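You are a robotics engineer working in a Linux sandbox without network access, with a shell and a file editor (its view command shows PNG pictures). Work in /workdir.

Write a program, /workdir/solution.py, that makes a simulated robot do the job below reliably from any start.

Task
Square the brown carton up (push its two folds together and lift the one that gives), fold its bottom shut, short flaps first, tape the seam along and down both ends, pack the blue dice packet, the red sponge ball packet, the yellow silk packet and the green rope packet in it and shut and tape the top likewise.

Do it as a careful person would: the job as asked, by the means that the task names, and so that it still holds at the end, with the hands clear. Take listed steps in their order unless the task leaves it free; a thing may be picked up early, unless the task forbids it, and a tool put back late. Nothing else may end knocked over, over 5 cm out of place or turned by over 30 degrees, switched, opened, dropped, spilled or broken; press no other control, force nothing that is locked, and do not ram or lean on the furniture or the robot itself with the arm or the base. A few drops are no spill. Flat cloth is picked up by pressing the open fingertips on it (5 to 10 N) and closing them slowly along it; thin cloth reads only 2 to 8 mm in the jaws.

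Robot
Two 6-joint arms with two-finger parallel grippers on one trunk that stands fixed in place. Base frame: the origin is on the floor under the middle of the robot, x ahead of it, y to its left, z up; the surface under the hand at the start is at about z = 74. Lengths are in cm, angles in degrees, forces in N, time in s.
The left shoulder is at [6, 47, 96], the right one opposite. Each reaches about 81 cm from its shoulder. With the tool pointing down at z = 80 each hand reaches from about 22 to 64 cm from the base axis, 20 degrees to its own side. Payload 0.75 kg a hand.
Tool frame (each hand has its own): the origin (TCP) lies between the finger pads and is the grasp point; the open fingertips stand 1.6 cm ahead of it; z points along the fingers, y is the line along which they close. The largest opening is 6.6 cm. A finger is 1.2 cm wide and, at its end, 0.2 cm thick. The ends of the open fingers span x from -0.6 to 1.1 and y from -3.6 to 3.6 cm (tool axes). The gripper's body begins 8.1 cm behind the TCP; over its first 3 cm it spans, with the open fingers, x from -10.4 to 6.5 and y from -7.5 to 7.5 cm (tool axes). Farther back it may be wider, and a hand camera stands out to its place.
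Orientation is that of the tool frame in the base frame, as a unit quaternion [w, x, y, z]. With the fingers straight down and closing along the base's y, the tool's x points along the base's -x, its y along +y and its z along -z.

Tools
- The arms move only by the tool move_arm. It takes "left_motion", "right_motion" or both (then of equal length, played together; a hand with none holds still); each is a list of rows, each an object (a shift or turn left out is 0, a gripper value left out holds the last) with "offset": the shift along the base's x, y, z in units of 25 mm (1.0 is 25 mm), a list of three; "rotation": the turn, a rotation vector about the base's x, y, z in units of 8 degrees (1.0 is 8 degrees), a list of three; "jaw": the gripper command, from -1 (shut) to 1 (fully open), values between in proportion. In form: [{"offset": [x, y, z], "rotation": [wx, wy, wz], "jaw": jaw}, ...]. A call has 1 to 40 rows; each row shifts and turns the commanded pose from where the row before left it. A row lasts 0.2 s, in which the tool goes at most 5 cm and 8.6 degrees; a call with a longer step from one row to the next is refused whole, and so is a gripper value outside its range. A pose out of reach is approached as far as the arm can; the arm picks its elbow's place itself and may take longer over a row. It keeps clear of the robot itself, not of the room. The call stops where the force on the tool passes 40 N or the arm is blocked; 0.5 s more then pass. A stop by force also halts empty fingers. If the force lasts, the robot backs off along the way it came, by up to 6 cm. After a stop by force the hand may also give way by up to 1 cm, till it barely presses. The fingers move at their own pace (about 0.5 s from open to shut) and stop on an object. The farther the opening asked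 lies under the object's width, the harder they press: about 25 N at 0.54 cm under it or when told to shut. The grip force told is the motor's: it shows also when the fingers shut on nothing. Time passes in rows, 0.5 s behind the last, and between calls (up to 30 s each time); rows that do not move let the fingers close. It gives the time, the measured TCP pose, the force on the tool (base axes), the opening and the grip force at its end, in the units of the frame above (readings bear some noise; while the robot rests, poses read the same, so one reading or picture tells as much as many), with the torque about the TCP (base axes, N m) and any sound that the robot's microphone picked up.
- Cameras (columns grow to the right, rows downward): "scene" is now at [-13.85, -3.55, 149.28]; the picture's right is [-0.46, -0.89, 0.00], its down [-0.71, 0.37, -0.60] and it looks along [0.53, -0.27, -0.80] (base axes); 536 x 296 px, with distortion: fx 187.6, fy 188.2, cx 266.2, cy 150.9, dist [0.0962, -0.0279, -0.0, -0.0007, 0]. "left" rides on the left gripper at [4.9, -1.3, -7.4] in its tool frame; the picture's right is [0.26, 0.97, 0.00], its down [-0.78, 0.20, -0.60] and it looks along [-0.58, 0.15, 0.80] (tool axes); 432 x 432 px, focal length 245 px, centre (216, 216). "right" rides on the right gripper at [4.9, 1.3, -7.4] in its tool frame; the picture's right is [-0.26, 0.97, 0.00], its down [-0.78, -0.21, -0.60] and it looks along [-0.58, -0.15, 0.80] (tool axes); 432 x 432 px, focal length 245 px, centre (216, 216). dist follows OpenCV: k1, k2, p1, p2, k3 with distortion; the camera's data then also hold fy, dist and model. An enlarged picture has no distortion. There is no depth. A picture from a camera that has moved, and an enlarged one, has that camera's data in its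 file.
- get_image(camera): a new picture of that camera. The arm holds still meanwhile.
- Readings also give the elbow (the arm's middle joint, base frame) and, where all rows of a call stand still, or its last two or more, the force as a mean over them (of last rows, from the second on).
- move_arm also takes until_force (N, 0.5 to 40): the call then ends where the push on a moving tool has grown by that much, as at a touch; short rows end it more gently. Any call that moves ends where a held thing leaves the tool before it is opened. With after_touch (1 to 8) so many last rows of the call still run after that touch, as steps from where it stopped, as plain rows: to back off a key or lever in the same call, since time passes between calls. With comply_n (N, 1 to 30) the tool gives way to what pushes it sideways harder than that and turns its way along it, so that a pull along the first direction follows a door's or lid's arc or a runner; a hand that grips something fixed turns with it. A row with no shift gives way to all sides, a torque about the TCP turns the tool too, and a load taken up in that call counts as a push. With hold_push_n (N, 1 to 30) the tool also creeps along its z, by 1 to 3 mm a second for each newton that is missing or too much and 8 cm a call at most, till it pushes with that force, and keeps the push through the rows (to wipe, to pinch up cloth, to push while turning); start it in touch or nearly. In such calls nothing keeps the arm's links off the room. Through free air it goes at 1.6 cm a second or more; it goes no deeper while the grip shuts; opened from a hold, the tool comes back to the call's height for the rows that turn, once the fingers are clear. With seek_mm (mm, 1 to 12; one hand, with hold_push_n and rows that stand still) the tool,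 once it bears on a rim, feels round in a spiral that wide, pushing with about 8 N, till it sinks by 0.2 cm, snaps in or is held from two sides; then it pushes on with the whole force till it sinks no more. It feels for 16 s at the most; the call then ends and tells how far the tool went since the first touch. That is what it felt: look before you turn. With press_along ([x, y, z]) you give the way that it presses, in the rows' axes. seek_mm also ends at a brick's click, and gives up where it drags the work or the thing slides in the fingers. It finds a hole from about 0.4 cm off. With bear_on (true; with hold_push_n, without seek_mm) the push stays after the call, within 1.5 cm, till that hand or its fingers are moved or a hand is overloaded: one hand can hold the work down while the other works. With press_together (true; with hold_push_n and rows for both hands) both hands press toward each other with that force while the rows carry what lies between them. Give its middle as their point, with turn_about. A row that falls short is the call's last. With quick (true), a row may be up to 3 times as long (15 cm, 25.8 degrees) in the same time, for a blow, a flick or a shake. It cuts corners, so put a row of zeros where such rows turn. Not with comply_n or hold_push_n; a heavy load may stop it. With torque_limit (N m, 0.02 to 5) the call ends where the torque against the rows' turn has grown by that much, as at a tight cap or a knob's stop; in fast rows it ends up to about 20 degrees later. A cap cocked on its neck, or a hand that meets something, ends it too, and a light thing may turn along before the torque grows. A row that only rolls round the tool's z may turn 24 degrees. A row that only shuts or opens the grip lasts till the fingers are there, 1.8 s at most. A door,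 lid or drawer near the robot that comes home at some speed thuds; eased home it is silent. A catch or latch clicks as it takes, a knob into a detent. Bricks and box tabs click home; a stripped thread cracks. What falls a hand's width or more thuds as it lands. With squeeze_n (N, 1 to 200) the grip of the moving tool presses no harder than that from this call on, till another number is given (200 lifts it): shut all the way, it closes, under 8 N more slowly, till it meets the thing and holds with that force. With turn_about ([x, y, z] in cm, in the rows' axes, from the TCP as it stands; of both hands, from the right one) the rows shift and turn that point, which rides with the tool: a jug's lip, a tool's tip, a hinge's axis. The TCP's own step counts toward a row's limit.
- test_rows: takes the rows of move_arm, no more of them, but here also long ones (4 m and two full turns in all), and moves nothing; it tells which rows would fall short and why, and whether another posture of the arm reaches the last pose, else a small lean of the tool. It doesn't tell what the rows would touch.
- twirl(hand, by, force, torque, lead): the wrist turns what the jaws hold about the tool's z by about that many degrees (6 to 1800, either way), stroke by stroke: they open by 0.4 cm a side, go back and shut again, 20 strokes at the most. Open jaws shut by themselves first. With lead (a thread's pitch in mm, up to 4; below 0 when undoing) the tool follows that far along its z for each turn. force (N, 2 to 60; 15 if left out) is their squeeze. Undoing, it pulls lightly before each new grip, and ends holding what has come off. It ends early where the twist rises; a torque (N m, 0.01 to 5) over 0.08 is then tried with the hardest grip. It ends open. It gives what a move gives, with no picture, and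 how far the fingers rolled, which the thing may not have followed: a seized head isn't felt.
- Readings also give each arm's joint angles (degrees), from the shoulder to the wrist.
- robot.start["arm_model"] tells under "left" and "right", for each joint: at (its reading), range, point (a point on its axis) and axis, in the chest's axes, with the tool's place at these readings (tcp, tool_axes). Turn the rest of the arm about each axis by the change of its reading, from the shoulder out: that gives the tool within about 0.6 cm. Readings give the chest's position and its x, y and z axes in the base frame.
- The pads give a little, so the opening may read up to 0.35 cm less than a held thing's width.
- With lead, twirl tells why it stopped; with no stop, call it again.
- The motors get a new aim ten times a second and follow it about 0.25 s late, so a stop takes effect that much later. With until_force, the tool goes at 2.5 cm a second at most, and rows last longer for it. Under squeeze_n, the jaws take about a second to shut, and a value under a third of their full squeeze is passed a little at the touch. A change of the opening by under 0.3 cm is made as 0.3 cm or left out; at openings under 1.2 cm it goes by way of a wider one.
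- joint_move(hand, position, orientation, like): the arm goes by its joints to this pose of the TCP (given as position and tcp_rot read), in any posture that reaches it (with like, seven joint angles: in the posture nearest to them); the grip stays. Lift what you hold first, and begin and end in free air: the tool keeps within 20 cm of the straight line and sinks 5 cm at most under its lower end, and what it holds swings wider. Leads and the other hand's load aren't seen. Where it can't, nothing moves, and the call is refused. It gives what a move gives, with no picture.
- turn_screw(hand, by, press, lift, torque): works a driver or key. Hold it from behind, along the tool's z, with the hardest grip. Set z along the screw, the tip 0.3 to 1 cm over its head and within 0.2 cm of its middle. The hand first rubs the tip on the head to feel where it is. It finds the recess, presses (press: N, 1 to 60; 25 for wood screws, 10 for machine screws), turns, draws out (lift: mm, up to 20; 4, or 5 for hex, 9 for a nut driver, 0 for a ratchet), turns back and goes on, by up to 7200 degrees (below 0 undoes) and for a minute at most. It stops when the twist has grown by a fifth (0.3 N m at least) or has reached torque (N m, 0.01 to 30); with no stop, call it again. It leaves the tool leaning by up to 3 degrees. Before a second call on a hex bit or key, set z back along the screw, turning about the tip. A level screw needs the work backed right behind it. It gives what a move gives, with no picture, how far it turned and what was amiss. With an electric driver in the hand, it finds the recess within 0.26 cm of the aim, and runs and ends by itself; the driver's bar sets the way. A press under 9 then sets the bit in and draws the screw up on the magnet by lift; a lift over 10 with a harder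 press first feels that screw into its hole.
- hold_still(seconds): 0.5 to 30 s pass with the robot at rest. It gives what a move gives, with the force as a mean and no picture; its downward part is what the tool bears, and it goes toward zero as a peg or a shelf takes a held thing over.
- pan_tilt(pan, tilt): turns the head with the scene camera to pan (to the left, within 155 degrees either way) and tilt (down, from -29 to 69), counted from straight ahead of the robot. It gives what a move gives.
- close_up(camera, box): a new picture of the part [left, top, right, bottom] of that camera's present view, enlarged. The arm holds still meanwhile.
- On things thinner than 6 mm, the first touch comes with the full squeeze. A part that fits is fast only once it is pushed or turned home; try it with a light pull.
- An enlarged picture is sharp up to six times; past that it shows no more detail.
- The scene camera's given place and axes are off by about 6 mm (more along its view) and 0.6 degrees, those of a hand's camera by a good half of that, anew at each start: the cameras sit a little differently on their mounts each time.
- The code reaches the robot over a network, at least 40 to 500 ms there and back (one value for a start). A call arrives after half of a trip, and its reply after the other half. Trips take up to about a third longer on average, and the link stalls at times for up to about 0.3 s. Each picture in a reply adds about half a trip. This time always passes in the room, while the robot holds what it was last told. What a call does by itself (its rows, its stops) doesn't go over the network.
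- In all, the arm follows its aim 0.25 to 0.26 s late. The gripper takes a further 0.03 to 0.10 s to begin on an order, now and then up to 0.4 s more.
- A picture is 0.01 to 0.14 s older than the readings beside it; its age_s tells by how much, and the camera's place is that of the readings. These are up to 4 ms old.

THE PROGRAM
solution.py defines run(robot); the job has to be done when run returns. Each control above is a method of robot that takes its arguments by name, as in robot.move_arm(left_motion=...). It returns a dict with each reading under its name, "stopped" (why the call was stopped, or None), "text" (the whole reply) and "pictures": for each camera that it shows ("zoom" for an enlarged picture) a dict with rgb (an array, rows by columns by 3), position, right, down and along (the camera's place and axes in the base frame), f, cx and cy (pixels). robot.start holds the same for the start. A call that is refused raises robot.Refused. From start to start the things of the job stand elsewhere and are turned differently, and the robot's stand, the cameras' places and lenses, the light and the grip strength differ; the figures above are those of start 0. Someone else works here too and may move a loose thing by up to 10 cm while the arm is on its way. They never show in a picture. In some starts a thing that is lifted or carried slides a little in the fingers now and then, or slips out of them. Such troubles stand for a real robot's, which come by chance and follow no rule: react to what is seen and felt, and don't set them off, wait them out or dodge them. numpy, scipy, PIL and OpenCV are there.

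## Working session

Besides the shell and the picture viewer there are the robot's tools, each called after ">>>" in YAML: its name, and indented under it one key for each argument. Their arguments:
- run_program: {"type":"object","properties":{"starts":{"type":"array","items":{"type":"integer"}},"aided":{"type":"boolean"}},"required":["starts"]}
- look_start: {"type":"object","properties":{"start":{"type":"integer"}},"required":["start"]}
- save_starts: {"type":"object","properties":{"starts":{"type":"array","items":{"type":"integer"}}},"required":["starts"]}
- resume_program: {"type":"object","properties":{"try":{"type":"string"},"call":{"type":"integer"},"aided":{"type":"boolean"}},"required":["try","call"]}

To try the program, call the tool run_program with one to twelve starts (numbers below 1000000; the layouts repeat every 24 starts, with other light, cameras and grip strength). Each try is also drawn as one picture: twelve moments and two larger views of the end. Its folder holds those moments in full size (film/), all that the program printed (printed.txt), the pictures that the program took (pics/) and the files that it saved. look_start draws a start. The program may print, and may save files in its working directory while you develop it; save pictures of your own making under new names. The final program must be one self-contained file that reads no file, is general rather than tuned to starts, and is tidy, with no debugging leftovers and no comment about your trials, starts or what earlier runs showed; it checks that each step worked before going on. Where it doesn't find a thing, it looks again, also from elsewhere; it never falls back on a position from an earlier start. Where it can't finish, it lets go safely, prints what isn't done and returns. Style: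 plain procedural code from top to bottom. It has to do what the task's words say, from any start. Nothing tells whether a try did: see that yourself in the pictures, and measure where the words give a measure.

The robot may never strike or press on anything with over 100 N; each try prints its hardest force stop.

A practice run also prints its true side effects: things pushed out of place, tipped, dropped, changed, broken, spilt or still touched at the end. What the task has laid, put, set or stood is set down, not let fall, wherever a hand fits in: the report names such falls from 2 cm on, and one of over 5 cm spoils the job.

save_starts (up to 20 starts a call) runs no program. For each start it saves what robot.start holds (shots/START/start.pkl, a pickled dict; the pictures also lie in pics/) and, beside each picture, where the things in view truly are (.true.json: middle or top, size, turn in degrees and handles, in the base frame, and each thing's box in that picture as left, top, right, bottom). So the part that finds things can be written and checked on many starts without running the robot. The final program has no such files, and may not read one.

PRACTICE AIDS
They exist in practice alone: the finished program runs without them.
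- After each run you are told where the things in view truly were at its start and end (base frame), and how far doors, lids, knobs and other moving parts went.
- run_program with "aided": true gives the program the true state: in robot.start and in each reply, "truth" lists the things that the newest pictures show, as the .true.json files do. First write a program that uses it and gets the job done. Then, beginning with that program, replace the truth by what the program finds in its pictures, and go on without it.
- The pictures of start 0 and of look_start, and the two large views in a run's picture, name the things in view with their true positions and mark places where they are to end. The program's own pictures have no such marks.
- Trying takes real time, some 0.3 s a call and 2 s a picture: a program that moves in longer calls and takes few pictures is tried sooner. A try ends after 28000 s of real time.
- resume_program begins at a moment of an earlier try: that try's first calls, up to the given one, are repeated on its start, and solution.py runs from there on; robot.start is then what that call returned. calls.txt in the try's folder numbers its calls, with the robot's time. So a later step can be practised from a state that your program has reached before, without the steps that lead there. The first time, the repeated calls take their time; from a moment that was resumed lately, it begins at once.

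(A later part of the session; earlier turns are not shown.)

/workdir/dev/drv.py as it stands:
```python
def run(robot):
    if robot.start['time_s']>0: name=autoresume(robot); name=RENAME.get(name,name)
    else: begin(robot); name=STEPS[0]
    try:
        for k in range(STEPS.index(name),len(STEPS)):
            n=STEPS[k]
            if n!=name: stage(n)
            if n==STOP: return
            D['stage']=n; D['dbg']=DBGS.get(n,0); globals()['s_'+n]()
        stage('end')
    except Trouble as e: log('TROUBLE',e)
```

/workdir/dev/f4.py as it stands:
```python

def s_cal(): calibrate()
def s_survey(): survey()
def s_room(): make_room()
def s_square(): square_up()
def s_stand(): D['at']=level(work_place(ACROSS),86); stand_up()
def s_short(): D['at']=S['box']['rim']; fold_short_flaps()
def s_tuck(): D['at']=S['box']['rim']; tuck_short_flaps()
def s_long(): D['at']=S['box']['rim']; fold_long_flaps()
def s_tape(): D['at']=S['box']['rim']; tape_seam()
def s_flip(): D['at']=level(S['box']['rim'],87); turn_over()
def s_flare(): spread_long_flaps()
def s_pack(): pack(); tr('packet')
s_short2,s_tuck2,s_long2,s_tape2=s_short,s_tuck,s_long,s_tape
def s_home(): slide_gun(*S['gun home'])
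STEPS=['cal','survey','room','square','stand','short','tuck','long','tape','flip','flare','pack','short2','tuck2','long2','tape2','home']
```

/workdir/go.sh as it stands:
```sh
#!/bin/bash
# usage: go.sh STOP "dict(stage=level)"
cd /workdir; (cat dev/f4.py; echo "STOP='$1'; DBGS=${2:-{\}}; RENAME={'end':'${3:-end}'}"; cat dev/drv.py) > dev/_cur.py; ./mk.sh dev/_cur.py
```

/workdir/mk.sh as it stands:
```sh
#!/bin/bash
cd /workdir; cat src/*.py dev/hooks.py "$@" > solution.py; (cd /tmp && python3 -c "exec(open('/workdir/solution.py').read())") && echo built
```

```bash
cd /workdir; grep -v "     A \|score" runs/150_start12/log.txt | sed 's/| l p[^|]*//' | cut -c1-150 | sed -n '11,40p'
```

```text
[1262] flip it face down and back
[1264] gun [ 46.1 -56.8  76.9] 7 err [-1.3  0.4] -1
[1266] gun near [ 46.4 -57.   76.9] 7 err [-1.   0.2] -1
[1288] gun !! FACE 180 [ 45.7 -60.1  76.9] 6 err [-1.7  0.5] -4
[1290] gun near [ 45.9 -60.5  76.9] 8 err [-1.5  0.1] -2
[1312] gun [ 46.  -56.8  76.9] 8 err [-1.2  0.4] -1
[1312] (array([ 46. , -56.8,  76.9]), 8.0)
```

```bash
cd /workdir && ./go.sh end "{}"
```

```text
built
```

>>> run_program:
  starts: [25,26,29,30,31,33,35,36,37,40,41,47]
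  aided: true

```text
start 25: the program ran to its end; ended at 2473 s after 1146 calls; force stops 2, the hardest at 42 N; side effects: none; picture: runs/151_start25/film.png
truly, at the start (base frame, cm): brown carton middle [43.5, -13.8, 74.2], turned -91.0 degrees; blue dice packet middle [52.5, 6.3, 76.0], turned 4.0 degrees; brown carton inside top [39.0, -13.7, 81.8], turned -91.0 degrees; red sponge ball packet middle [46.9, 12.8, 76.5], turned -1.0 degrees; yellow silk packet middle [51.9, 19.4, 75.8], turned 3.0 degrees; green rope packet middle [47.8, 25.6, 76.3], turned -2.0 degrees; stock tray middle [49.9, 15.8, 74.6], turned 1.0 degrees; brown carton left bottom flap middle [35.1, -10.1, 74.8], turned to 0.0 degrees (shut 90.0, open 0.0); brown carton front bottom flap middle [34.6, -13.6, 74.2], turned to 0.0 degrees (shut 90.0, open 0.0); brown carton left wall middle [43.6, -10.3, 74.8], turned to 2.0 degrees (shut 90.0, open 0.0); brown carton back bottom flap middle [34.4, -28.6, 75.1], turned to 0.0 degrees (shut 90.0, open 0.0); brown carton back wall middle [43.3, -28.8, 75.1], turned to 178.0 degrees (shut 90.0, open 0.0); brown carton left top flap middle [52.1, -10.4, 74.8], turned to 0.0 degrees (shut 90.0, open 0.0); brown carton front top flap middle [52.4, -13.9, 74.2], turned to 0.0 degrees (shut 90.0, open 0.0); brown carton back top flap middle [52.2, -28.9, 75.1], turned to 0.0 degrees (shut 90.0, open 0.0); red t-shirt middle [64.4, 42.6, 79.0], its own corners (two of the hem, then the upper outer ends) [[60.1, 32.8, 74.6], [61.9, 36.0, 74.5], [68.4, 33.0, 77.4], [66.9, 33.0, 74.8]], the middle of its top edge [66.6, 48.4, 82.3], 12% lying open
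truly, at the end (base frame, cm): brown carton middle [38.1, -23.1, 79.2], turned 167.0 degrees; blue dice packet middle [44.5, -20.4, 76.1], turned -13.0 degrees; brown carton front top flap middle [39.0, -19.4, 84.3], turned to 89.8 degrees (shut 90.0, open 0.0); red tape gun middle [54.2, -47.3, 76.9], turned 3.0 degrees; brown carton right top flap middle [32.6, -13.9, 83.9], turned to 90.0 degrees (shut 90.0, open 0.0); brown carton right wall middle [28.8, -13.1, 79.2], turned to 88.9 degrees (shut 90.0, open 0.0); brown carton back top flap middle [40.5, -11.8, 84.3], turned to 90.3 degrees (shut 90.0, open 0.0); red t-shirt middle [64.4, 42.6, 79.0], its own corners (two of the hem, then the upper outer ends) [[60.1, 32.8, 74.6], [61.9, 36.0, 74.5], [68.4, 33.0, 77.4], [66.9, 33.0, 74.8]], the middle of its top edge [66.6, 48.4, 82.3], 12% lying open
truly, parts that move: brown carton left bottom flap turns from 90 (shut) to 0 (open) degrees: 0 at the start, -0.2 to 167.8 on the way, 89.7 at the end; brown carton front bottom flap turns from 90 (shut) to 0 (open) degrees: 0 at the start, -8 to 91.1 on the way, 90 at the end; brown carton left wall turns from 90 (shut) to 0 (open) degrees: 2 at the start, 2 to 135 on the way, 88.9 at the end; brown carton back bottom flap turns from 90 (shut) to 0 (open) degrees: 0 at the start, -7.7 to 90.9 on the way, 90 at the end; brown carton back wall turns from 90 (shut) to 0 (open) degrees: 178 at the start, 45 to 178 on the way, 91.1 at the end; brown carton left top flap turns from 90 (shut) to 0 (open) degrees: 0 at the start, -0.3 to 146.6 on the way, 90.2 at the end; brown carton front top flap turns from 90 (shut) to 0 (open) degrees: 0 at the start, -63.2 to 90.5 on the way, 89.8 at the end; brown carton back top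 flap turns from 90 (shut) to 0 (open) degrees: 0 at the start, -52.7 to 90.4 on the way, 90.3 at the end

start 26: the program ran to its end; ended at 2656 s after 1165 calls; force stops 0; side effects: none; picture: runs/151_start26/film.png
truly, at the start (base frame, cm): brown carton middle [48.9, -1.5, 74.2], turned -88.0 degrees; blue dice packet middle [40.9, 21.2, 76.0], turned -82.0 degrees; brown carton inside top [44.5, -1.7, 81.8], turned -88.0 degrees; red sponge ball packet middle [46.9, 27.3, 76.5], turned -87.0 degrees; yellow silk packet middle [53.9, 22.9, 75.8], turned -83.0 degrees; green rope packet middle [59.7, 27.4, 76.3], turned -88.0 degrees; stock tray middle [50.1, 24.5, 74.6], turned -85.0 degrees; brown carton front bottom flap middle [40.1, -1.9, 74.2], turned to 0.0 degrees (shut 90.0, open 0.0); brown carton left bottom flap middle [40.3, 1.7, 74.8], turned to 0.0 degrees (shut 90.0, open 0.0); brown carton back bottom flap middle [40.7, -16.8, 75.1], turned to 0.0 degrees (shut 90.0, open 0.0); brown carton left wall middle [48.8, 2.0, 74.8], turned to 2.0 degrees (shut 90.0, open 0.0); brown carton back wall middle [49.6, -16.5, 75.1], turned to 178.0 degrees (shut 90.0, open 0.0); brown carton left top flap middle [57.3, 2.4, 74.8], turned to 0.0 degrees (shut 90.0, open 0.0); brown carton front top flap middle [57.8, -1.1, 74.2], turned to 0.0 degrees (shut 90.0, open 0.0); brown carton back top flap middle [58.5, -16.1, 75.1], turned to 0.0 degrees (shut 90.0, open 0.0)
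truly, at the end (base frame, cm): brown carton middle [38.6, -23.8, 79.2], turned 169.0 degrees; green rope packet middle [33.9, -18.8, 76.4], turned 171.0 degrees; brown carton front top flap middle [39.3, -20.1, 84.3], turned to 89.8 degrees (shut 90.0, open 0.0); brown carton right top flap middle [32.7, -14.9, 83.9], turned to 90.0 degrees (shut 90.0, open 0.0); red tape gun middle [53.6, -36.2, 76.9], turned 15.0 degrees; brown carton left top flap middle [47.2, -17.6, 83.9], turned to 90.1 degrees (shut 90.0, open 0.0); brown carton right wall middle [28.9, -14.2, 79.2], turned to 89.4 degrees (shut 90.0, open 0.0); brown carton back top flap middle [40.6, -12.5, 84.3], turned to 90.3 degrees (shut 90.0, open 0.0)
truly, parts that move: brown carton front bottom flap turns from 90 (shut) to 0 (open) degrees: 0 at the start, -3 to 90.6 on the way, 90 at the end; brown carton left bottom flap turns from 90 (shut) to 0 (open) degrees: 0 at the start, 0 to 167 on the way, 89.7 at the end; brown carton back bottom flap turns from 90 (shut) to 0 (open) degrees: 0 at the start, -6.4 to 90.6 on the way, 90 at the end; brown carton left wall turns from 90 (shut) to 0 (open) degrees: 2 at the start, 2 to 135 on the way, 89.4 at the end; brown carton back wall turns from 90 (shut) to 0 (open) degrees: 178 at the start, 45 to 178 on the way, 90.6 at the end; brown carton left top flap turns from 90 (shut) to 0 (open) degrees: 0 at the start, -0.1 to 146.5 on the way, 90.1 at the end; brown carton front top flap turns from 90 (shut) to 0 (open) degrees: 0 at the start, -60.3 to 90.3 on the way, 89.8 at the end; brown carton back top flap turns from 90 (shut) to 0 (open) degrees: 0 at the start, -52.3 to 90.3 on the way, 90.3 at the end

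start 29: the program ran to its end; ended at 566 s after 212 calls; force stops 1, the hardest at 40 N; side effects: post carton right is still touched; picture: runs/151_start29/film.png
truly, at the start (base frame, cm): brown carton middle [47.1, -9.4, 74.2], turned -96.0 degrees; blue dice packet middle [40.4, 16.0, 76.0], turned -93.0 degrees; brown carton inside top [42.6, -9.0, 81.8], turned -96.0 degrees; red sponge ball packet middle [47.4, 20.9, 76.5], turned -98.0 degrees; yellow silk packet middle [53.5, 15.3, 75.8], turned -94.0 degrees; green rope packet middle [60.0, 18.6, 76.3], turned -99.0 degrees; stock tray middle [50.1, 17.6, 74.6], turned -96.0 degrees; brown carton left bottom flap middle [39.0, -5.1, 74.8], turned to 0.0 degrees (shut 90.0, open 0.0); brown carton left wall middle [47.4, -5.9, 74.8], turned to 2.0 degrees (shut 90.0, open 0.0); brown carton front bottom flap middle [38.2, -8.5, 74.2], turned to 0.0 degrees (shut 90.0, open 0.0); brown carton back bottom flap middle [36.8, -23.5, 75.1], turned to 0.0 degrees (shut 90.0, open 0.0); brown carton left top flap middle [55.9, -6.7, 74.8], turned to 0.0 degrees (shut 90.0, open 0.0); brown carton front top flap middle [55.9, -10.3, 74.2], turned to 0.0 degrees (shut 90.0, open 0.0); brown carton back wall middle [45.6, -24.3, 75.1], turned to 178.0 degrees (shut 90.0, open 0.0); red t-shirt middle [69.4, 42.6, 79.0], its own corners (two of the hem, then the upper outer ends) [[65.1, 32.8, 74.6], [66.9, 36.0, 74.5], [73.4, 33.0, 77.4], [71.9, 33.0, 74.8]], the middle of its top edge [71.6, 48.4, 82.3], 12% lying open
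truly, at the end (base frame, cm): brown carton middle [28.0, -28.1, 86.7], turned -168.0 degrees; blue dice packet middle [40.4, 16.0, 76.0], turned -93.0 degrees; brown carton inside top [28.6, -35.6, 91.4], turned -168.0 degrees; red sponge ball packet middle [47.4, 20.9, 76.5], turned -98.0 degrees; yellow silk packet middle [53.5, 15.3, 75.8], turned -94.0 degrees; green rope packet middle [60.0, 18.6, 76.3], turned -99.0 degrees; brown carton back bottom flap middle [27.9, -43.4, 95.8], turned to -1.2 degrees (shut 90.0, open 0.0); brown carton back wall middle [29.7, -43.3, 87.1], turned to 95.3 degrees (shut 90.0, open 0.0); brown carton right bottom flap middle [16.6, -37.9, 92.9], turned to 4.5 degrees (shut 90.0, open 0.0); brown carton left bottom flap middle [37.7, -33.4, 97.5], turned to 0.2 degrees (shut 90.0, open 0.0); brown carton front bottom flap middle [26.1, -28.0, 95.4], turned to -1.1 degrees (shut 90.0, open 0.0); brown carton right wall middle [18.2, -38.0, 84.6], turned to 84.7 degrees (shut 90.0, open 0.0); brown carton left wall middle [39.6, -33.4, 89.3], turned to 84.7 degrees (shut 90.0, open 0.0); brown carton back top flap middle [31.6, -43.3, 78.4], turned to 1.1 degrees (shut 90.0, open 0.0); brown carton left top flap middle [41.4, -33.4, 81.0], turned to -1.2 degrees (shut 90.0, open 0.0); brown carton front top flap middle [29.9, -28.1, 78.0], turned to -0.0 degrees (shut 90.0, open 0.0)
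truly, parts that move: brown carton left bottom flap turns from 90 (shut) to 0 (open) degrees: 0 at the start, 0 to 11.9 on the way, 0.2 at the end; brown carton left wall turns from 90 (shut) to 0 (open) degrees: 2 at the start, 2 to 135 on the way, 84.7 at the end; brown carton front bottom flap turns from 90 (shut) to 0 (open) degrees: 0 at the start, -12.9 to 0.2 on the way, -1.1 at the end; brown carton back bottom flap turns from 90 (shut) to 0 (open) degrees: 0 at the start, -8.3 to 0 on the way, -1.2 at the end; brown carton left top flap turns from 90 (shut) to 0 (open) degrees: 0 at the start, -2 to 0 on the way, -1.2 at the end; brown carton front top flap turns from 90 (shut) to 0 (open) degrees: 0 at the start, -0.1 to 1.4 on the way, -0 at the end; brown carton back wall turns from 90 (shut) to 0 (open) degrees: 178 at the start, 45 to 178 on the way, 95.3 at the end; brown carton back top flap turns from 90 (shut) to 0 (open) degrees: 0 at the start, -0.1 to 5.5 on the way, 1.1 at the end

start 30: the program ran to its end; ended at 756 s after 363 calls; force stops 2, the hardest at 44 N; side effects: none; picture: runs/151_start30/film.png
truly, at the start (base frame, cm): blue dice packet middle [42.4, 29.5, 76.0], turned 178.0 degrees; brown carton inside top [41.3, -8.4, 81.8], turned -117.0 degrees; red sponge ball packet middle [47.4, 22.6, 76.5], turned 173.0 degrees; yellow silk packet middle [41.8, 16.4, 75.8], turned 177.0 degrees; green rope packet middle [45.3, 9.9, 76.3], turned 172.0 degrees; brown carton back wall middle [38.4, -23.7, 75.1], turned to 178.0 degrees (shut 90.0, open 0.0); brown carton back bottom flap middle [30.5, -19.6, 75.1], turned to 0.0 degrees (shut 90.0, open 0.0); brown carton front bottom flap middle [37.4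, -6.3, 74.2], turned to 0.0 degrees (shut 90.0, open 0.0); brown carton left wall middle [46.9, -7.3, 74.8], turned to 2.0 degrees (shut 90.0, open 0.0); brown carton left bottom flap middle [39.3, -3.4, 74.8], turned to 0.0 degrees (shut 90.0, open 0.0); brown carton back top flap middle [46.3, -27.8, 75.1], turned to 0.0 degrees (shut 90.0, open 0.0); brown carton front top flap middle [53.2, -14.5, 74.2], turned to 0.0 degrees (shut 90.0, open 0.0); brown carton left top flap middle [54.4, -11.2, 74.8], turned to 0.0 degrees (shut 90.0, open 0.0); stock tray middle [44.1, 19.8, 74.6], turned 175.0 degrees; red tape gun middle [50.8, -43.2, 76.9], turned 8.0 degrees
truly, at the end (base frame, cm): brown carton middle [29.1, -26.9, 86.6], turned -157.0 degrees; blue dice packet middle [42.4, 29.5, 76.0], turned 178.0 degrees; brown carton inside top [32.1, -34.0, 91.1], turned -157.0 degrees; red sponge ball packet middle [47.4, 22.6, 76.5], turned 173.0 degrees; yellow silk packet middle [41.8, 16.4, 75.8], turned 177.0 degrees; green rope packet middle [45.3, 9.9, 76.3], turned 172.0 degrees; brown carton back bottom flap middle [34.7, -41.3, 95.5], turned to -1.3 degrees (shut 90.0, open 0.0); brown carton right bottom flap middle [21.7, -38.3, 95.1], turned to 2.2 degrees (shut 90.0, open 0.0); brown carton back wall middle [34.6, -41.2, 86.6], turned to 91.8 degrees (shut 90.0, open 0.0); brown carton right wall middle [21.6, -38.4, 86.6], turned to 88.2 degrees (shut 90.0, open 0.0); brown carton front bottom flap middle [29.1, -26.8, 95.5], turned to -1.1 degrees (shut 90.0, open 0.0); brown carton left bottom flap middle [42.2, -29.7, 95.1], turned to -0.6 degrees (shut 90.0, open 0.0); brown carton back top flap middle [34.6, -41.2, 77.8], turned to -0.3 degrees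 (shut 90.0, open 0.0); brown carton right top flap middle [21.6, -38.4, 78.2], turned to 0.2 degrees (shut 90.0, open 0.0); brown carton left wall middle [42.2, -29.7, 86.6], turned to 88.2 degrees (shut 90.0, open 0.0); red tape gun middle [46.0, -46.4, 76.9], turned 24.0 degrees
truly, parts that move: brown carton back wall turns from 90 (shut) to 0 (open) degrees: 178 at the start, 45 to 178 on the way, 91.8 at the end; brown carton back bottom flap turns from 90 (shut) to 0 (open) degrees: 0 at the start, -8.3 to 0 on the way, -1.3 at the end; brown carton front bottom flap turns from 90 (shut) to 0 (open) degrees: 0 at the start, -10.9 to 0.8 on the way, -1.1 at the end; brown carton left wall turns from 90 (shut) to 0 (open) degrees: 2 at the start, 2 to 135 on the way, 88.2 at the end; brown carton left bottom flap turns from 90 (shut) to 0 (open) degrees: 0 at the start, -0.7 to 13.8 on the way, -0.6 at the end; brown carton back top flap turns from 90 (shut) to 0 (open) degrees: 0 at the start, -0.4 to 2.4 on the way, -0.3 at the end; brown carton front top flap turns from 90 (shut) to 0 (open) degrees: 0 at the start, 0 to 1.6 on the way, 1.3 at the end; brown carton left top flap turns from 90 (shut) to 0 (open) degrees: 0 at the start, -0.9 to 0 on the way, -0.4 at the end

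start 31: the program ran to its end; ended at 2184 s after 1236 calls; force stops 4, the hardest at 43 N; side effects: none; picture: runs/151_start31/film.png
truly, at the start (base frame, cm): blue dice packet middle [58.5, 12.1, 76.0], turned 92.0 degrees; brown carton inside top [38.5, -17.0, 81.8], turned -90.0 degrees; red sponge ball packet middle [51.8, 6.7, 76.5], turned 86.0 degrees; yellow silk packet middle [45.4, 11.9, 75.8], turned 91.0 degrees; green rope packet middle [39.1, 8.1, 76.3], turned 86.0 degrees; brown carton back wall middle [43.0, -32.0, 75.1], turned to 178.0 degrees (shut 90.0, open 0.0); brown carton back bottom flap middle [34.1, -32.0, 75.1], turned to 0.0 degrees (shut 90.0, open 0.0); brown carton back top flap middle [51.9, -32.0, 75.1], turned to 0.0 degrees (shut 90.0, open 0.0); brown carton front bottom flap middle [34.1, -17.0, 74.2], turned to 0.0 degrees (shut 90.0, open 0.0); brown carton left wall middle [43.0, -13.5, 74.8], turned to 2.0 degrees (shut 90.0, open 0.0); brown carton left bottom flap middle [34.5, -13.5, 74.8], turned to 0.0 degrees (shut 90.0, open 0.0); brown carton front top flap middle [51.9, -17.0, 74.2], turned to 0.0 degrees (shut 90.0, open 0.0); brown carton left top flap middle [51.5, -13.5, 74.8], turned to 0.0 degrees (shut 90.0, open 0.0); red tape gun middle [51.0, -53.0, 76.9], turned 10.0 degrees; stock tray middle [48.9, 9.8, 74.6], turned 89.0 degrees; carton leaflet middle [79.0, -17.0, 87.3], turned -90.0 degrees
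truly, at the end (base frame, cm): brown carton middle [38.8, -23.5, 79.2], turned 167.0 degrees; blue dice packet middle [45.1, -20.8, 76.1], turned 167.0 degrees; red tape gun middle [51.2, -53.3, 76.9], turned 4.0 degrees; brown carton front top flap middle [39.6, -19.8, 84.3], turned to 90.3 degrees (shut 90.0, open 0.0); brown carton right top flap middle [33.2, -14.3, 83.9], turned to 90.0 degrees (shut 90.0, open 0.0); brown carton left top flap middle [47.6, -17.7, 83.9], turned to 90.0 degrees (shut 90.0, open 0.0)
truly, parts that move: brown carton back wall turns from 90 (shut) to 0 (open) degrees: 178 at the start, 45 to 178 on the way, 91 at the end; brown carton back bottom flap turns from 90 (shut) to 0 (open) degrees: 0 at the start, -8.3 to 90.8 on the way, 90 at the end; brown carton back top flap turns from 90 (shut) to 0 (open) degrees: 0 at the start, -52.4 to 90.3 on the way, 90.3 at the end; brown carton front bottom flap turns from 90 (shut) to 0 (open) degrees: 0 at the start, -8.2 to 90.8 on the way, 90 at the end; brown carton left wall turns from 90 (shut) to 0 (open) degrees: 2 at the start, 2 to 135 on the way, 89 at the end; brown carton left bottom flap turns from 90 (shut) to 0 (open) degrees: 0 at the start, -1.6 to 170.2 on the way, 89.7 at the end; brown carton front top flap turns from 90 (shut) to 0 (open) degrees: 0 at the start, -55.2 to 90.3 on the way, 90.3 at the end; brown carton left top flap turns from 90 (shut) to 0 (open) degrees: 0 at the start, -2.4 to 146.5 on the way, 90 at the end

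start 33: the program ran to its end; ended at 391 s after 185 calls; force stops 2, the hardest at 40 N; side effects: none; picture: runs/151_start33/film.png
truly, at the start (base frame, cm): blue dice packet middle [61.9, 8.3, 76.0], turned 106.0 degrees; brown carton inside top [43.5, -22.0, 81.8], turned -90.0 degrees; red sponge ball packet middle [56.8, 1.5, 76.5], turned 101.0 degrees; yellow silk packet middle [49.2, 4.8, 75.8], turned 105.0 degrees; green rope packet middle [44.1, -0.5, 76.3], turned 100.0 degrees; brown carton back wall middle [48.0, -37.0, 75.1], turned to 178.0 degrees (shut 90.0, open 0.0); brown carton back bottom flap middle [39.1, -37.0, 75.1], turned to 0.0 degrees (shut 90.0, open 0.0); brown carton front bottom flap middle [39.1, -22.0, 74.2], turned to 0.0 degrees (shut 90.0, open 0.0); brown carton left bottom flap middle [39.5, -18.5, 74.8], turned to 0.0 degrees (shut 90.0, open 0.0); brown carton left wall middle [48.0, -18.5, 74.8], turned to 2.0 degrees (shut 90.0, open 0.0); brown carton back top flap middle [56.9, -37.0, 75.1], turned to 0.0 degrees (shut 90.0, open 0.0); brown carton front top flap middle [56.9, -22.0, 74.2], turned to 0.0 degrees (shut 90.0, open 0.0); brown carton left top flap middle [56.5, -18.5, 74.8], turned to 0.0 degrees (shut 90.0, open 0.0); red tape gun middle [56.0, -58.0, 76.9], turned 10.0 degrees; carton leaflet middle [84.0, -22.0, 87.3], turned -90.0 degrees; stock tray middle [53.2, 3.7, 74.6], turned 103.0 degrees
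truly, at the end (base frame, cm): brown carton middle [37.0, -22.3, 74.2], turned -92.0 degrees; blue dice packet middle [61.9, 8.4, 76.0], turned 106.0 degrees; brown carton inside top [32.5, -22.1, 81.8], turned -92.0 degrees; red sponge ball packet middle [56.8, 1.5, 76.5], turned 101.0 degrees; yellow silk packet middle [49.3, 4.9, 75.8], turned 105.0 degrees; green rope packet middle [44.7, 0.4, 76.3], turned 102.0 degrees; brown carton back bottom flap middle [27.8, -31.8, 85.9], turned to 0.0 degrees (shut 90.0, open 0.0); brown carton right bottom flap middle [27.9, -38.0, 79.9], turned to -0.0 degrees (shut 90.0, open 0.0); brown carton back wall middle [36.6, -32.1, 85.9], turned to 130.9 degrees (shut 90.0, open 0.0); brown carton right wall middle [36.4, -38.3, 79.9], turned to 49.1 degrees (shut 90.0, open 0.0); brown carton back top flap middle [45.5, -32.4, 85.9], turned to 0.0 degrees (shut 90.0, open 0.0); brown carton right top flap middle [44.9, -38.6, 79.9], turned to -0.0 degrees (shut 90.0, open 0.0); red tape gun middle [45.4, -61.3, 76.9], turned 6.0 degrees; brown carton front bottom flap middle [28.1, -22.0, 74.2], turned to 0.2 degrees (shut 90.0, open 0.0); brown carton left bottom flap middle [28.7, -15.8, 80.2], turned to 0.0 degrees (shut 90.0, open 0.0); brown carton left wall middle [37.2, -16.1, 80.2], turned to 49.1 degrees (shut 90.0, open 0.0)
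truly, parts that move: brown carton back wall turns from 90 (shut) to 0 (open) degrees: 178 at the start, 129.8 to 178 on the way, 130.9 at the end; brown carton back bottom flap turns from 90 (shut) to 0 (open) degrees: 0 at the start, 0 to 0 on the way, 0 at the end; brown carton front bottom flap turns from 90 (shut) to 0 (open) degrees: 0 at the start, 0 to 0.2 on the way, 0.2 at the end; brown carton left bottom flap turns from 90 (shut) to 0 (open) degrees: 0 at the start, 0 to 0 on the way, 0 at the end; brown carton left wall turns from 90 (shut) to 0 (open) degrees: 2 at the start, 2 to 50.2 on the way, 49.1 at the end; brown carton back top flap turns from 90 (shut) to 0 (open) degrees: 0 at the start, 0 to 0 on the way, 0 at the end; brown carton front top flap turns from 90 (shut) to 0 (open) degrees: 0 at the start, 0 to 0.7 on the way, 0.6 at the end; brown carton left top flap turns from 90 (shut) to 0 (open) degrees: 0 at the start, 0 to 0 on the way, 0 at the end

start 35: the program ran to its end; ended at 1875 s after 1032 calls; force stops 0; side effects: post carton left is still touched; post carton left top is still touched; picture: runs/151_start35/film.png
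truly, at the start (base frame, cm): blue dice packet middle [61.8, 18.3, 76.0], turned 80.0 degrees; brown carton inside top [40.1, -10.0, 81.8], turned -76.0 degrees; red sponge ball packet middle [54.2, 14.4, 76.5], turned 75.0 degrees; yellow silk packet middle [49.0, 20.8, 75.8], turned 79.0 degrees; green rope packet middle [42.0, 18.3, 76.3], turned 74.0 degrees; brown carton left bottom flap middle [35.4, -7.6, 74.8], turned to 0.0 degrees (shut 90.0, open 0.0); brown carton front bottom flap middle [35.9, -11.1, 74.2], turned to 0.0 degrees (shut 90.0, open 0.0); brown carton left wall middle [43.6, -5.5, 74.8], turned to 2.0 degrees (shut 90.0, open 0.0); brown carton back bottom flap middle [39.6, -25.6, 75.1], turned to 0.0 degrees (shut 90.0, open 0.0); brown carton back wall middle [48.2, -23.4, 75.1], turned to 178.0 degrees (shut 90.0, open 0.0); brown carton left top flap middle [51.8, -3.4, 74.8], turned to 0.0 degrees (shut 90.0, open 0.0); brown carton front top flap middle [53.1, -6.7, 74.2], turned to 0.0 degrees (shut 90.0, open 0.0); brown carton back top flap middle [56.8, -21.3, 75.1], turned to 0.0 degrees (shut 90.0, open 0.0)
truly, at the end (base frame, cm): brown carton middle [18.7, -42.0, 102.3], turned 90.0 degrees; blue dice packet middle [22.6, -48.1, 99.0], turned 90.0 degrees; brown carton inside top [25.6, -42.5, 96.7], turned 90.0 degrees; red sponge ball packet middle [29.1, -35.8, 97.5], turned -96.0 degrees; yellow silk packet middle [28.7, -46.9, 97.7], turned 89.0 degrees; green rope packet middle [22.3, -36.5, 98.5], turned -93.0 degrees; brown carton left top flap middle [26.7, -49.9, 104.3], turned to 123.2 degrees (shut 90.0, open 0.0); brown carton left wall middle [26.3, -53.2, 102.0], turned to 89.6 degrees (shut 90.0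, open 0.0); brown carton front bottom flap middle [21.7, -42.5, 96.7], turned to 89.8 degrees (shut 90.0, open 0.0); brown carton back bottom flap middle [29.3, -42.5, 95.5], turned to 89.6 degrees (shut 90.0, open 0.0); brown carton back wall middle [33.9, -42.1, 99.9], turned to 90.4 degrees (shut 90.0, open 0.0); brown carton front top flap middle [18.5, -41.4, 111.0], turned to -24.0 degrees (shut 90.0, open 0.0); brown carton back top flap middle [37.0, -41.5, 107.9], turned to -27.6 degrees (shut 90.0, open 0.0); brown carton right bottom flap middle [25.5, -35.1, 95.9], turned to 89.7 degrees (shut 90.0, open 0.0); brown carton right top flap middle [27.3, -33.7, 107.1], turned to 58.3 degrees (shut 90.0, open 0.0); brown carton right wall middle [26.3, -30.9, 100.3], turned to 89.6 degrees (shut 90.0, open 0.0)
truly, parts that move: brown carton left bottom flap turns from 90 (shut) to 0 (open) degrees: 0 at the start, -0.3 to 171 on the way, 89.7 at the end; brown carton front bottom flap turns from 90 (shut) to 0 (open) degrees: 0 at the start, -3.3 to 91 on the way, 89.8 at the end; brown carton left wall turns from 90 (shut) to 0 (open) degrees: 2 at the start, 2 to 135 on the way, 89.6 at the end; brown carton back bottom flap turns from 90 (shut) to 0 (open) degrees: 0 at the start, -3.7 to 90.9 on the way, 89.6 at the end; brown carton back wall turns from 90 (shut) to 0 (open) degrees: 178 at the start, 45 to 178 on the way, 90.4 at the end; brown carton left top flap turns from 90 (shut) to 0 (open) degrees: 0 at the start, 0 to 146.6 on the way, 123.2 at the end; brown carton front top flap turns from 90 (shut) to 0 (open) degrees: 0 at the start, -63.4 to 4.8 on the way, -24 at the end; brown carton back top flap turns from 90 (shut) to 0 (open) degrees: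 0 at the start, -58.1 to 8.2 on the way, -27.6 at the end

start 36: the program ran to its end; ended at 2488 s after 1201 calls; force stops 0; side effects: none; picture: runs/151_start36/film.png
truly, at the start (base frame, cm): blue dice packet middle [40.1, 4.6, 76.0], turned -84.0 degrees; brown carton inside top [47.4, -20.3, 81.8], turned -102.0 degrees; red sponge ball packet middle [46.3, 10.5, 76.5], turned -89.0 degrees; yellow silk packet middle [53.2, 5.8, 75.8], turned -85.0 degrees; green rope packet middle [59.1, 10.1, 76.3], turned -90.0 degrees; brown carton left bottom flap middle [44.1, -16.0, 74.8], turned to 0.0 degrees (shut 90.0, open 0.0); brown carton front bottom flap middle [43.0, -19.3, 74.2], turned to 0.0 degrees (shut 90.0, open 0.0); brown carton back bottom flap middle [40.0, -34.0, 75.1], turned to 0.0 degrees (shut 90.0, open 0.0); brown carton left wall middle [52.4, -17.7, 74.8], turned to 2.0 degrees (shut 90.0, open 0.0); brown carton back wall middle [48.7, -35.8, 75.1], turned to 178.0 degrees (shut 90.0, open 0.0); brown carton left top flap middle [60.8, -19.5, 74.8], turned to 0.0 degrees (shut 90.0, open 0.0); brown carton front top flap middle [60.4, -23.0, 74.2], turned to 0.0 degrees (shut 90.0, open 0.0); stock tray middle [49.5, 7.6, 74.6], turned -87.0 degrees; brown carton back top flap middle [57.4, -37.6, 75.1], turned to 0.0 degrees (shut 90.0, open 0.0)
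truly, at the end (base frame, cm): brown carton middle [40.5, -22.7, 79.2], turned 169.0 degrees; brown carton inside top [42.0, -15.2, 74.8], turned 169.0 degrees; green rope packet middle [35.9, -17.6, 76.4], turned 172.0 degrees; brown carton front top flap middle [41.2, -19.0, 84.3], turned to 90.0 degrees (shut 90.0, open 0.0); red tape gun middle [54.6, -57.7, 76.9], turned -1.0 degrees; brown carton right top flap middle [34.7, -13.7, 83.9], turned to 90.0 degrees (shut 90.0, open 0.0)
truly, parts that move: brown carton left bottom flap turns from 90 (shut) to 0 (open) degrees: 0 at the start, 0 to 163.6 on the way, 89.7 at the end; brown carton front bottom flap turns from 90 (shut) to 0 (open) degrees: 0 at the start, -2.3 to 90.4 on the way, 90 at the end; brown carton back bottom flap turns from 90 (shut) to 0 (open) degrees: 0 at the start, -7.2 to 90.5 on the way, 90 at the end; brown carton left wall turns from 90 (shut) to 0 (open) degrees: 2 at the start, 2 to 135 on the way, 89.4 at the end; brown carton back wall turns from 90 (shut) to 0 (open) degrees: 178 at the start, 45 to 178 on the way, 90.6 at the end; brown carton left top flap turns from 90 (shut) to 0 (open) degrees: 0 at the start, 0 to 146.6 on the way, 90 at the end; brown carton front top flap turns from 90 (shut) to 0 (open) degrees: 0 at the start, -59.3 to 90.3 on the way, 90 at the end; brown carton back top flap turns from 90 (shut) to 0 (open) degrees: 0 at the start, -52.4 to 90.3 on the way, 90.3 at the end

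start 37: the program ran to its end; ended at 1922 s after 1061 calls; force stops 2, the hardest at 43 N; side effects: none; picture: runs/151_start37/film.png
truly, at the start (base frame, cm): brown carton middle [39.6, -15.5, 74.2], turned -116.0 degrees; blue dice packet middle [47.8, 17.9, 76.0], turned 108.0 degrees; brown carton inside top [35.6, -13.6, 81.8], turned -116.0 degrees; red sponge ball packet middle [42.9, 11.0, 76.5], turned 103.0 degrees; yellow silk packet middle [35.2, 14.1, 75.8], turned 107.0 degrees; green rope packet middle [30.2, 8.7, 76.3], turned 102.0 degrees; stock tray middle [39.2, 13.1, 74.6], turned 105.0 degrees; brown carton left wall middle [41.1, -12.4, 74.8], turned to 2.0 degrees (shut 90.0, open 0.0); brown carton back wall middle [33.0, -29.0, 75.1], turned to 178.0 degrees (shut 90.0, open 0.0); brown carton front bottom flap middle [31.6, -11.6, 74.2], turned to 0.0 degrees (shut 90.0, open 0.0); brown carton left bottom flap middle [33.5, -8.6, 74.8], turned to 0.0 degrees (shut 90.0, open 0.0); brown carton front top flap middle [47.5, -19.5, 74.2], turned to 0.0 degrees (shut 90.0, open 0.0); brown carton left top flap middle [48.7, -16.1, 74.8], turned to 0.0 degrees (shut 90.0, open 0.0); brown carton back bottom flap middle [25.0, -25.1, 75.1], turned to 0.0 degrees (shut 90.0, open 0.0); brown carton back top flap middle [40.9, -32.9, 75.1], turned to 0.0 degrees (shut 90.0, open 0.0); red tape gun middle [48.1, -45.7, 76.9], turned 9.0 degrees
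truly, at the end (base frame, cm): brown carton middle [38.8, -22.5, 79.2], turned 166.0 degrees; blue dice packet middle [45.4, -19.8, 76.1], turned 168.0 degrees; yellow silk packet middle [45.6, -13.4, 75.9], turned 166.0 degrees; brown carton front top flap middle [39.6, -19.5, 86.6], turned to 53.3 degrees (shut 90.0, open 0.0); red t-shirt middle [59.4, 42.7, 79.0], its own corners (two of the hem, then the upper outer ends) [[55.1, 32.8, 74.6], [56.9, 36.0, 74.5], [63.4, 33.0, 77.4], [61.9, 33.0, 74.8]], the middle of its top edge [61.6, 48.5, 82.3], 12% lying open; brown carton right top flap middle [33.5, -13.2, 84.1], turned to 87.1 degrees (shut 90.0, open 0.0); washing basket middle [60.0, 43.0, 78.2], turned -180.0 degrees; brown carton left top flap middle [47.8, -16.8, 84.0], turned to 88.9 degrees (shut 90.0, open 0.0)
truly, parts that move: brown carton left wall turns from 90 (shut) to 0 (open) degrees: 2 at the start, 2 to 135 on the way, 89.5 at the end; brown carton back wall turns from 90 (shut) to 0 (open) degrees: 178 at the start, 45 to 178 on the way, 90.5 at the end; brown carton front bottom flap turns from 90 (shut) to 0 (open) degrees: 0 at the start, -7.7 to 90.7 on the way, 90 at the end; brown carton left bottom flap turns from 90 (shut) to 0 (open) degrees: 0 at the start, 0 to 170.2 on the way, 89.7 at the end; brown carton front top flap turns from 90 (shut) to 0 (open) degrees: 0 at the start, -59.9 to 90.3 on the way, 53.3 at the end; brown carton left top flap turns from 90 (shut) to 0 (open) degrees: 0 at the start, 0 to 146.5 on the way, 88.9 at the end; brown carton back bottom flap turns from 90 (shut) to 0 (open) degrees: 0 at the start, -6.2 to 90.7 on the way, 90 at the end; brown carton back top flap turns from 90 (shut) to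 0 (open) degrees: 0 at the start, -53.9 to 88.4 on the way, 47.8 at the end

start 40: the program ran to its end; ended at 1999 s after 1159 calls; force stops 2, the hardest at 44 N; side effects: none; picture: runs/151_start40/film.png
truly, at the start (base frame, cm): brown carton middle [45.5, -17.3, 74.2], turned -57.0 degrees; blue dice packet middle [35.0, 7.6, 76.0], turned -84.0 degrees; brown carton inside top [41.8, -19.7, 81.8], turned -57.0 degrees; red sponge ball packet middle [41.2, 13.4, 76.5], turned -89.0 degrees; yellow silk packet middle [48.0, 8.7, 75.8], turned -85.0 degrees; green rope packet middle [54.0, 13.0, 76.3], turned -90.0 degrees; stock tray middle [44.3, 10.5, 74.6], turned -87.0 degrees; brown carton left bottom flap middle [36.5, -18.9, 74.8], turned to 0.0 degrees (shut 90.0, open 0.0); brown carton front bottom flap middle [38.1, -22.1, 74.2], turned to 0.0 degrees (shut 90.0, open 0.0); brown carton left wall middle [43.6, -14.3, 74.8], turned to 2.0 degrees (shut 90.0, open 0.0); brown carton left top flap middle [50.7, -9.7, 74.8], turned to 0.0 degrees (shut 90.0, open 0.0); brown carton back bottom flap middle [46.3, -34.7, 75.1], turned to 0.0 degrees (shut 90.0, open 0.0); brown carton back wall middle [53.7, -29.8, 75.1], turned to 178.0 degrees (shut 90.0, open 0.0); brown carton front top flap middle [53.0, -12.4, 74.2], turned to 0.0 degrees (shut 90.0, open 0.0); brown carton back top flap middle [61.2, -25.0, 75.1], turned to 0.0 degrees (shut 90.0, open 0.0); red tape gun middle [51.9, -51.3, 76.9], turned 10.0 degrees
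truly, at the end (base frame, cm): brown carton middle [37.6, -23.8, 79.2], turned 166.0 degrees; green rope packet middle [33.6, -18.4, 76.4], turned 167.0 degrees; brown carton front top flap middle [38.5, -20.1, 84.3], turned to 90.0 degrees (shut 90.0, open 0.0); red tape gun middle [52.0, -51.4, 76.9], turned 14.0 degrees; brown carton right top flap middle [32.2, -14.5, 83.9], turned to 90.0 degrees (shut 90.0, open 0.0); brown carton left top flap middle [46.5, -18.1, 83.9], turned to 90.1 degrees (shut 90.0, open 0.0); brown carton right wall middle [28.5, -13.7, 79.2], turned to 89.2 degrees (shut 90.0, open 0.0); brown carton back top flap middle [40.2, -12.5, 84.3], turned to 90.3 degrees (shut 90.0, open 0.0)
truly, parts that move: brown carton left bottom flap turns from 90 (shut) to 0 (open) degrees: 0 at the start, 0 to 171.2 on the way, 89.7 at the end; brown carton front bottom flap turns from 90 (shut) to 0 (open) degrees: 0 at the start, -5.2 to 90.7 on the way, 90 at the end; brown carton left wall turns from 90 (shut) to 0 (open) degrees: 2 at the start, 2 to 135 on the way, 89.2 at the end; brown carton left top flap turns from 90 (shut) to 0 (open) degrees: 0 at the start, -0.1 to 146.6 on the way, 90.1 at the end; brown carton back bottom flap turns from 90 (shut) to 0 (open) degrees: 0 at the start, -5.1 to 90.6 on the way, 90 at the end; brown carton back wall turns from 90 (shut) to 0 (open) degrees: 178 at the start, 45 to 178 on the way, 90.8 at the end; brown carton front top flap turns from 90 (shut) to 0 (open) degrees: 0 at the start, -58.5 to 90.6 on the way, 90 at the end; brown carton back top flap turns from 90 (shut) to 0 (open) degrees: 0 at the start, -55.7 to 90.5 on the way, 90.3 at the end

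start 41: the program ran to its end; ended at 2234 s after 1305 calls; force stops 5, the hardest at 45 N; side effects: post tray was pushed out of place; picture: runs/151_start41/film.png
truly, at the start (base frame, cm): brown carton middle [37.8, -18.2, 74.2], turned -62.0 degrees; blue dice packet middle [51.8, 14.4, 76.0], turned 105.0 degrees; brown carton inside top [33.9, -20.3, 81.8], turned -62.0 degrees; red sponge ball packet middle [46.5, 7.7, 76.5], turned 100.0 degrees; yellow silk packet middle [39.0, 11.2, 75.8], turned 104.0 degrees; green rope packet middle [33.8, 6.0, 76.3], turned 99.0 degrees; brown carton back bottom flap middle [37.2, -35.6, 75.1], turned to 0.0 degrees (shut 90.0, open 0.0); brown carton back wall middle [45.0, -31.4, 75.1], turned to 178.0 degrees (shut 90.0, open 0.0); stock tray middle [43.0, 10.0, 74.6], turned 102.0 degrees; brown carton back top flap middle [52.8, -27.2, 75.1], turned to 0.0 degrees (shut 90.0, open 0.0); brown carton front bottom flap middle [30.0, -22.4, 74.2], turned to 0.0 degrees (shut 90.0, open 0.0); brown carton left bottom flap middle [28.7, -19.2, 74.8], turned to 0.0 degrees (shut 90.0, open 0.0); brown carton left wall middle [36.2, -15.1, 74.8], turned to 2.0 degrees (shut 90.0, open 0.0); brown carton left top flap middle [43.6, -11.1, 74.8], turned to 0.0 degrees (shut 90.0, open 0.0); red tape gun middle [48.3, -54.0, 76.9], turned 5.0 degrees; brown carton front top flap middle [45.7, -14.0, 74.2], turned to 0.0 degrees (shut 90.0, open 0.0)
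truly, at the end (base frame, cm): brown carton middle [36.4, -8.6, 79.2], turned 178.0 degrees; blue dice packet middle [43.1, -6.5, 76.1], turned 178.0 degrees; yellow silk packet middle [42.3, 1.3, 76.0], turned 178.0 degrees; red tape gun middle [45.8, -54.9, 76.9], turned 13.0 degrees; red t-shirt middle [59.5, 38.1, 79.0], its own corners (two of the hem, then the upper outer ends) [[55.0, 28.3, 74.6], [56.9, 31.5, 74.5], [63.3, 28.3, 77.4], [61.9, 28.4, 74.8]], the middle of its top edge [61.9, 44.0, 82.2], 12% lying open; washing basket middle [60.2, 38.7, 78.2], turned 178.0 degrees
truly, parts that move: brown carton back bottom flap turns from 90 (shut) to 0 (open) degrees: 0 at the start, -6.6 to 90.6 on the way, 89.6 at the end; brown carton back wall turns from 90 (shut) to 0 (open) degrees: 178 at the start, 45 to 178 on the way, 88.4 at the end; brown carton back top flap turns from 90 (shut) to 0 (open) degrees: 0 at the start, -54.4 to 90 on the way, 46.2 at the end; brown carton front bottom flap turns from 90 (shut) to 0 (open) degrees: 0 at the start, -7.9 to 90.5 on the way, 89.6 at the end; brown carton left bottom flap turns from 90 (shut) to 0 (open) degrees: 0 at the start, -1.4 to 170.4 on the way, 89.7 at the end; brown carton left wall turns from 90 (shut) to 0 (open) degrees: 2 at the start, 2 to 135 on the way, 91.6 at the end; brown carton left top flap turns from 90 (shut) to 0 (open) degrees: 0 at the start, -1 to 146.5 on the way, 88.9 at the end; brown carton front top flap turns from 90 (shut) to 0 (open) degrees: 0 at the start, -62.6 to 7 on the way, -6.1 at the end

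start 47: the program ran to its end; ended at 2183 s after 1133 calls; force stops 0; side effects: none; picture: runs/151_start47/film.png
truly, at the start (base frame, cm): brown carton middle [41.7, -7.6, 74.2], turned -88.0 degrees; blue dice packet middle [35.8, 16.3, 76.0], turned -88.0 degrees; brown carton inside top [37.2, -7.8, 81.8], turned -88.0 degrees; red sponge ball packet middle [42.4, 21.7, 76.5], turned -93.0 degrees; yellow silk packet middle [48.9, 16.6, 75.8], turned -89.0 degrees; green rope packet middle [55.2, 20.5, 76.3], turned -94.0 degrees; stock tray middle [45.4, 18.6, 74.6], turned -91.0 degrees; brown carton left bottom flap middle [33.1, -4.5, 74.8], turned to 0.0 degrees (shut 90.0, open 0.0); brown carton front bottom flap middle [32.8, -8.0, 74.2], turned to 0.0 degrees (shut 90.0, open 0.0); brown carton left wall middle [41.6, -4.1, 74.8], turned to 2.0 degrees (shut 90.0, open 0.0); brown carton back bottom flap middle [33.4, -23.0, 75.1], turned to 0.0 degrees (shut 90.0, open 0.0); brown carton back wall middle [42.3, -22.6, 75.1], turned to 178.0 degrees (shut 90.0, open 0.0); brown carton left top flap middle [50.0, -3.8, 74.8], turned to 0.0 degrees (shut 90.0, open 0.0); brown carton front top flap middle [50.6, -7.3, 74.2], turned to 0.0 degrees (shut 90.0, open 0.0); brown carton back top flap middle [51.2, -22.2, 75.1], turned to 0.0 degrees (shut 90.0, open 0.0); red t-shirt middle [64.4, 47.6, 79.0], its own corners (two of the hem, then the upper outer ends) [[60.1, 37.8, 74.6], [61.9, 41.0, 74.5], [68.4, 38.0, 77.4], [66.9, 38.0, 74.8]], the middle of its top edge [66.6, 53.4, 82.3], 12% lying open
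truly, at the end (base frame, cm): brown carton middle [37.8, -22.0, 79.2], turned 165.0 degrees; brown carton inside top [39.8, -14.6, 74.8], turned 165.0 degrees; green rope packet middle [34.1, -16.6, 76.4], turned 168.0 degrees; red tape gun middle [49.5, -41.9, 76.9], turned 15.0 degrees; brown carton front top flap middle [38.8, -18.4, 84.3], turned to 89.9 degrees (shut 90.0, open 0.0); red t-shirt middle [64.4, 47.6, 79.0], its own corners (two of the hem, then the upper outer ends) [[60.1, 37.8, 74.6], [61.9, 41.0, 74.5], [68.4, 38.0, 77.4], [66.9, 38.0, 74.8]], the middle of its top edge [66.6, 53.4, 82.3], 12% lying open; brown carton right top flap middle [32.6, -12.7, 83.9], turned to 90.0 degrees (shut 90.0, open 0.0)
truly, parts that move: brown carton left bottom flap turns from 90 (shut) to 0 (open) degrees: 0 at the start, 0 to 170.3 on the way, 89.7 at the end; brown carton front bottom flap turns from 90 (shut) to 0 (open) degrees: 0 at the start, -2.1 to 90.6 on the way, 90 at the end; brown carton left wall turns from 90 (shut) to 0 (open) degrees: 2 at the start, 2 to 135 on the way, 89.5 at the end; brown carton back bottom flap turns from 90 (shut) to 0 (open) degrees: 0 at the start, -9.1 to 90.6 on the way, 90 at the end; brown carton back wall turns from 90 (shut) to 0 (open) degrees: 178 at the start, 45 to 178 on the way, 90.5 at the end; brown carton left top flap turns from 90 (shut) to 0 (open) degrees: 0 at the start, 0 to 146.5 on the way, 90.1 at the end; brown carton front top flap turns from 90 (shut) to 0 (open) degrees: 0 at the start, -57.7 to 90.3 on the way, 89.9 at the end; brown carton back top flap turns from 90 (shut) to 0 (open) degrees: 0 at the start, -55.5 to 90.3 on the way, 90.3 at the end
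```

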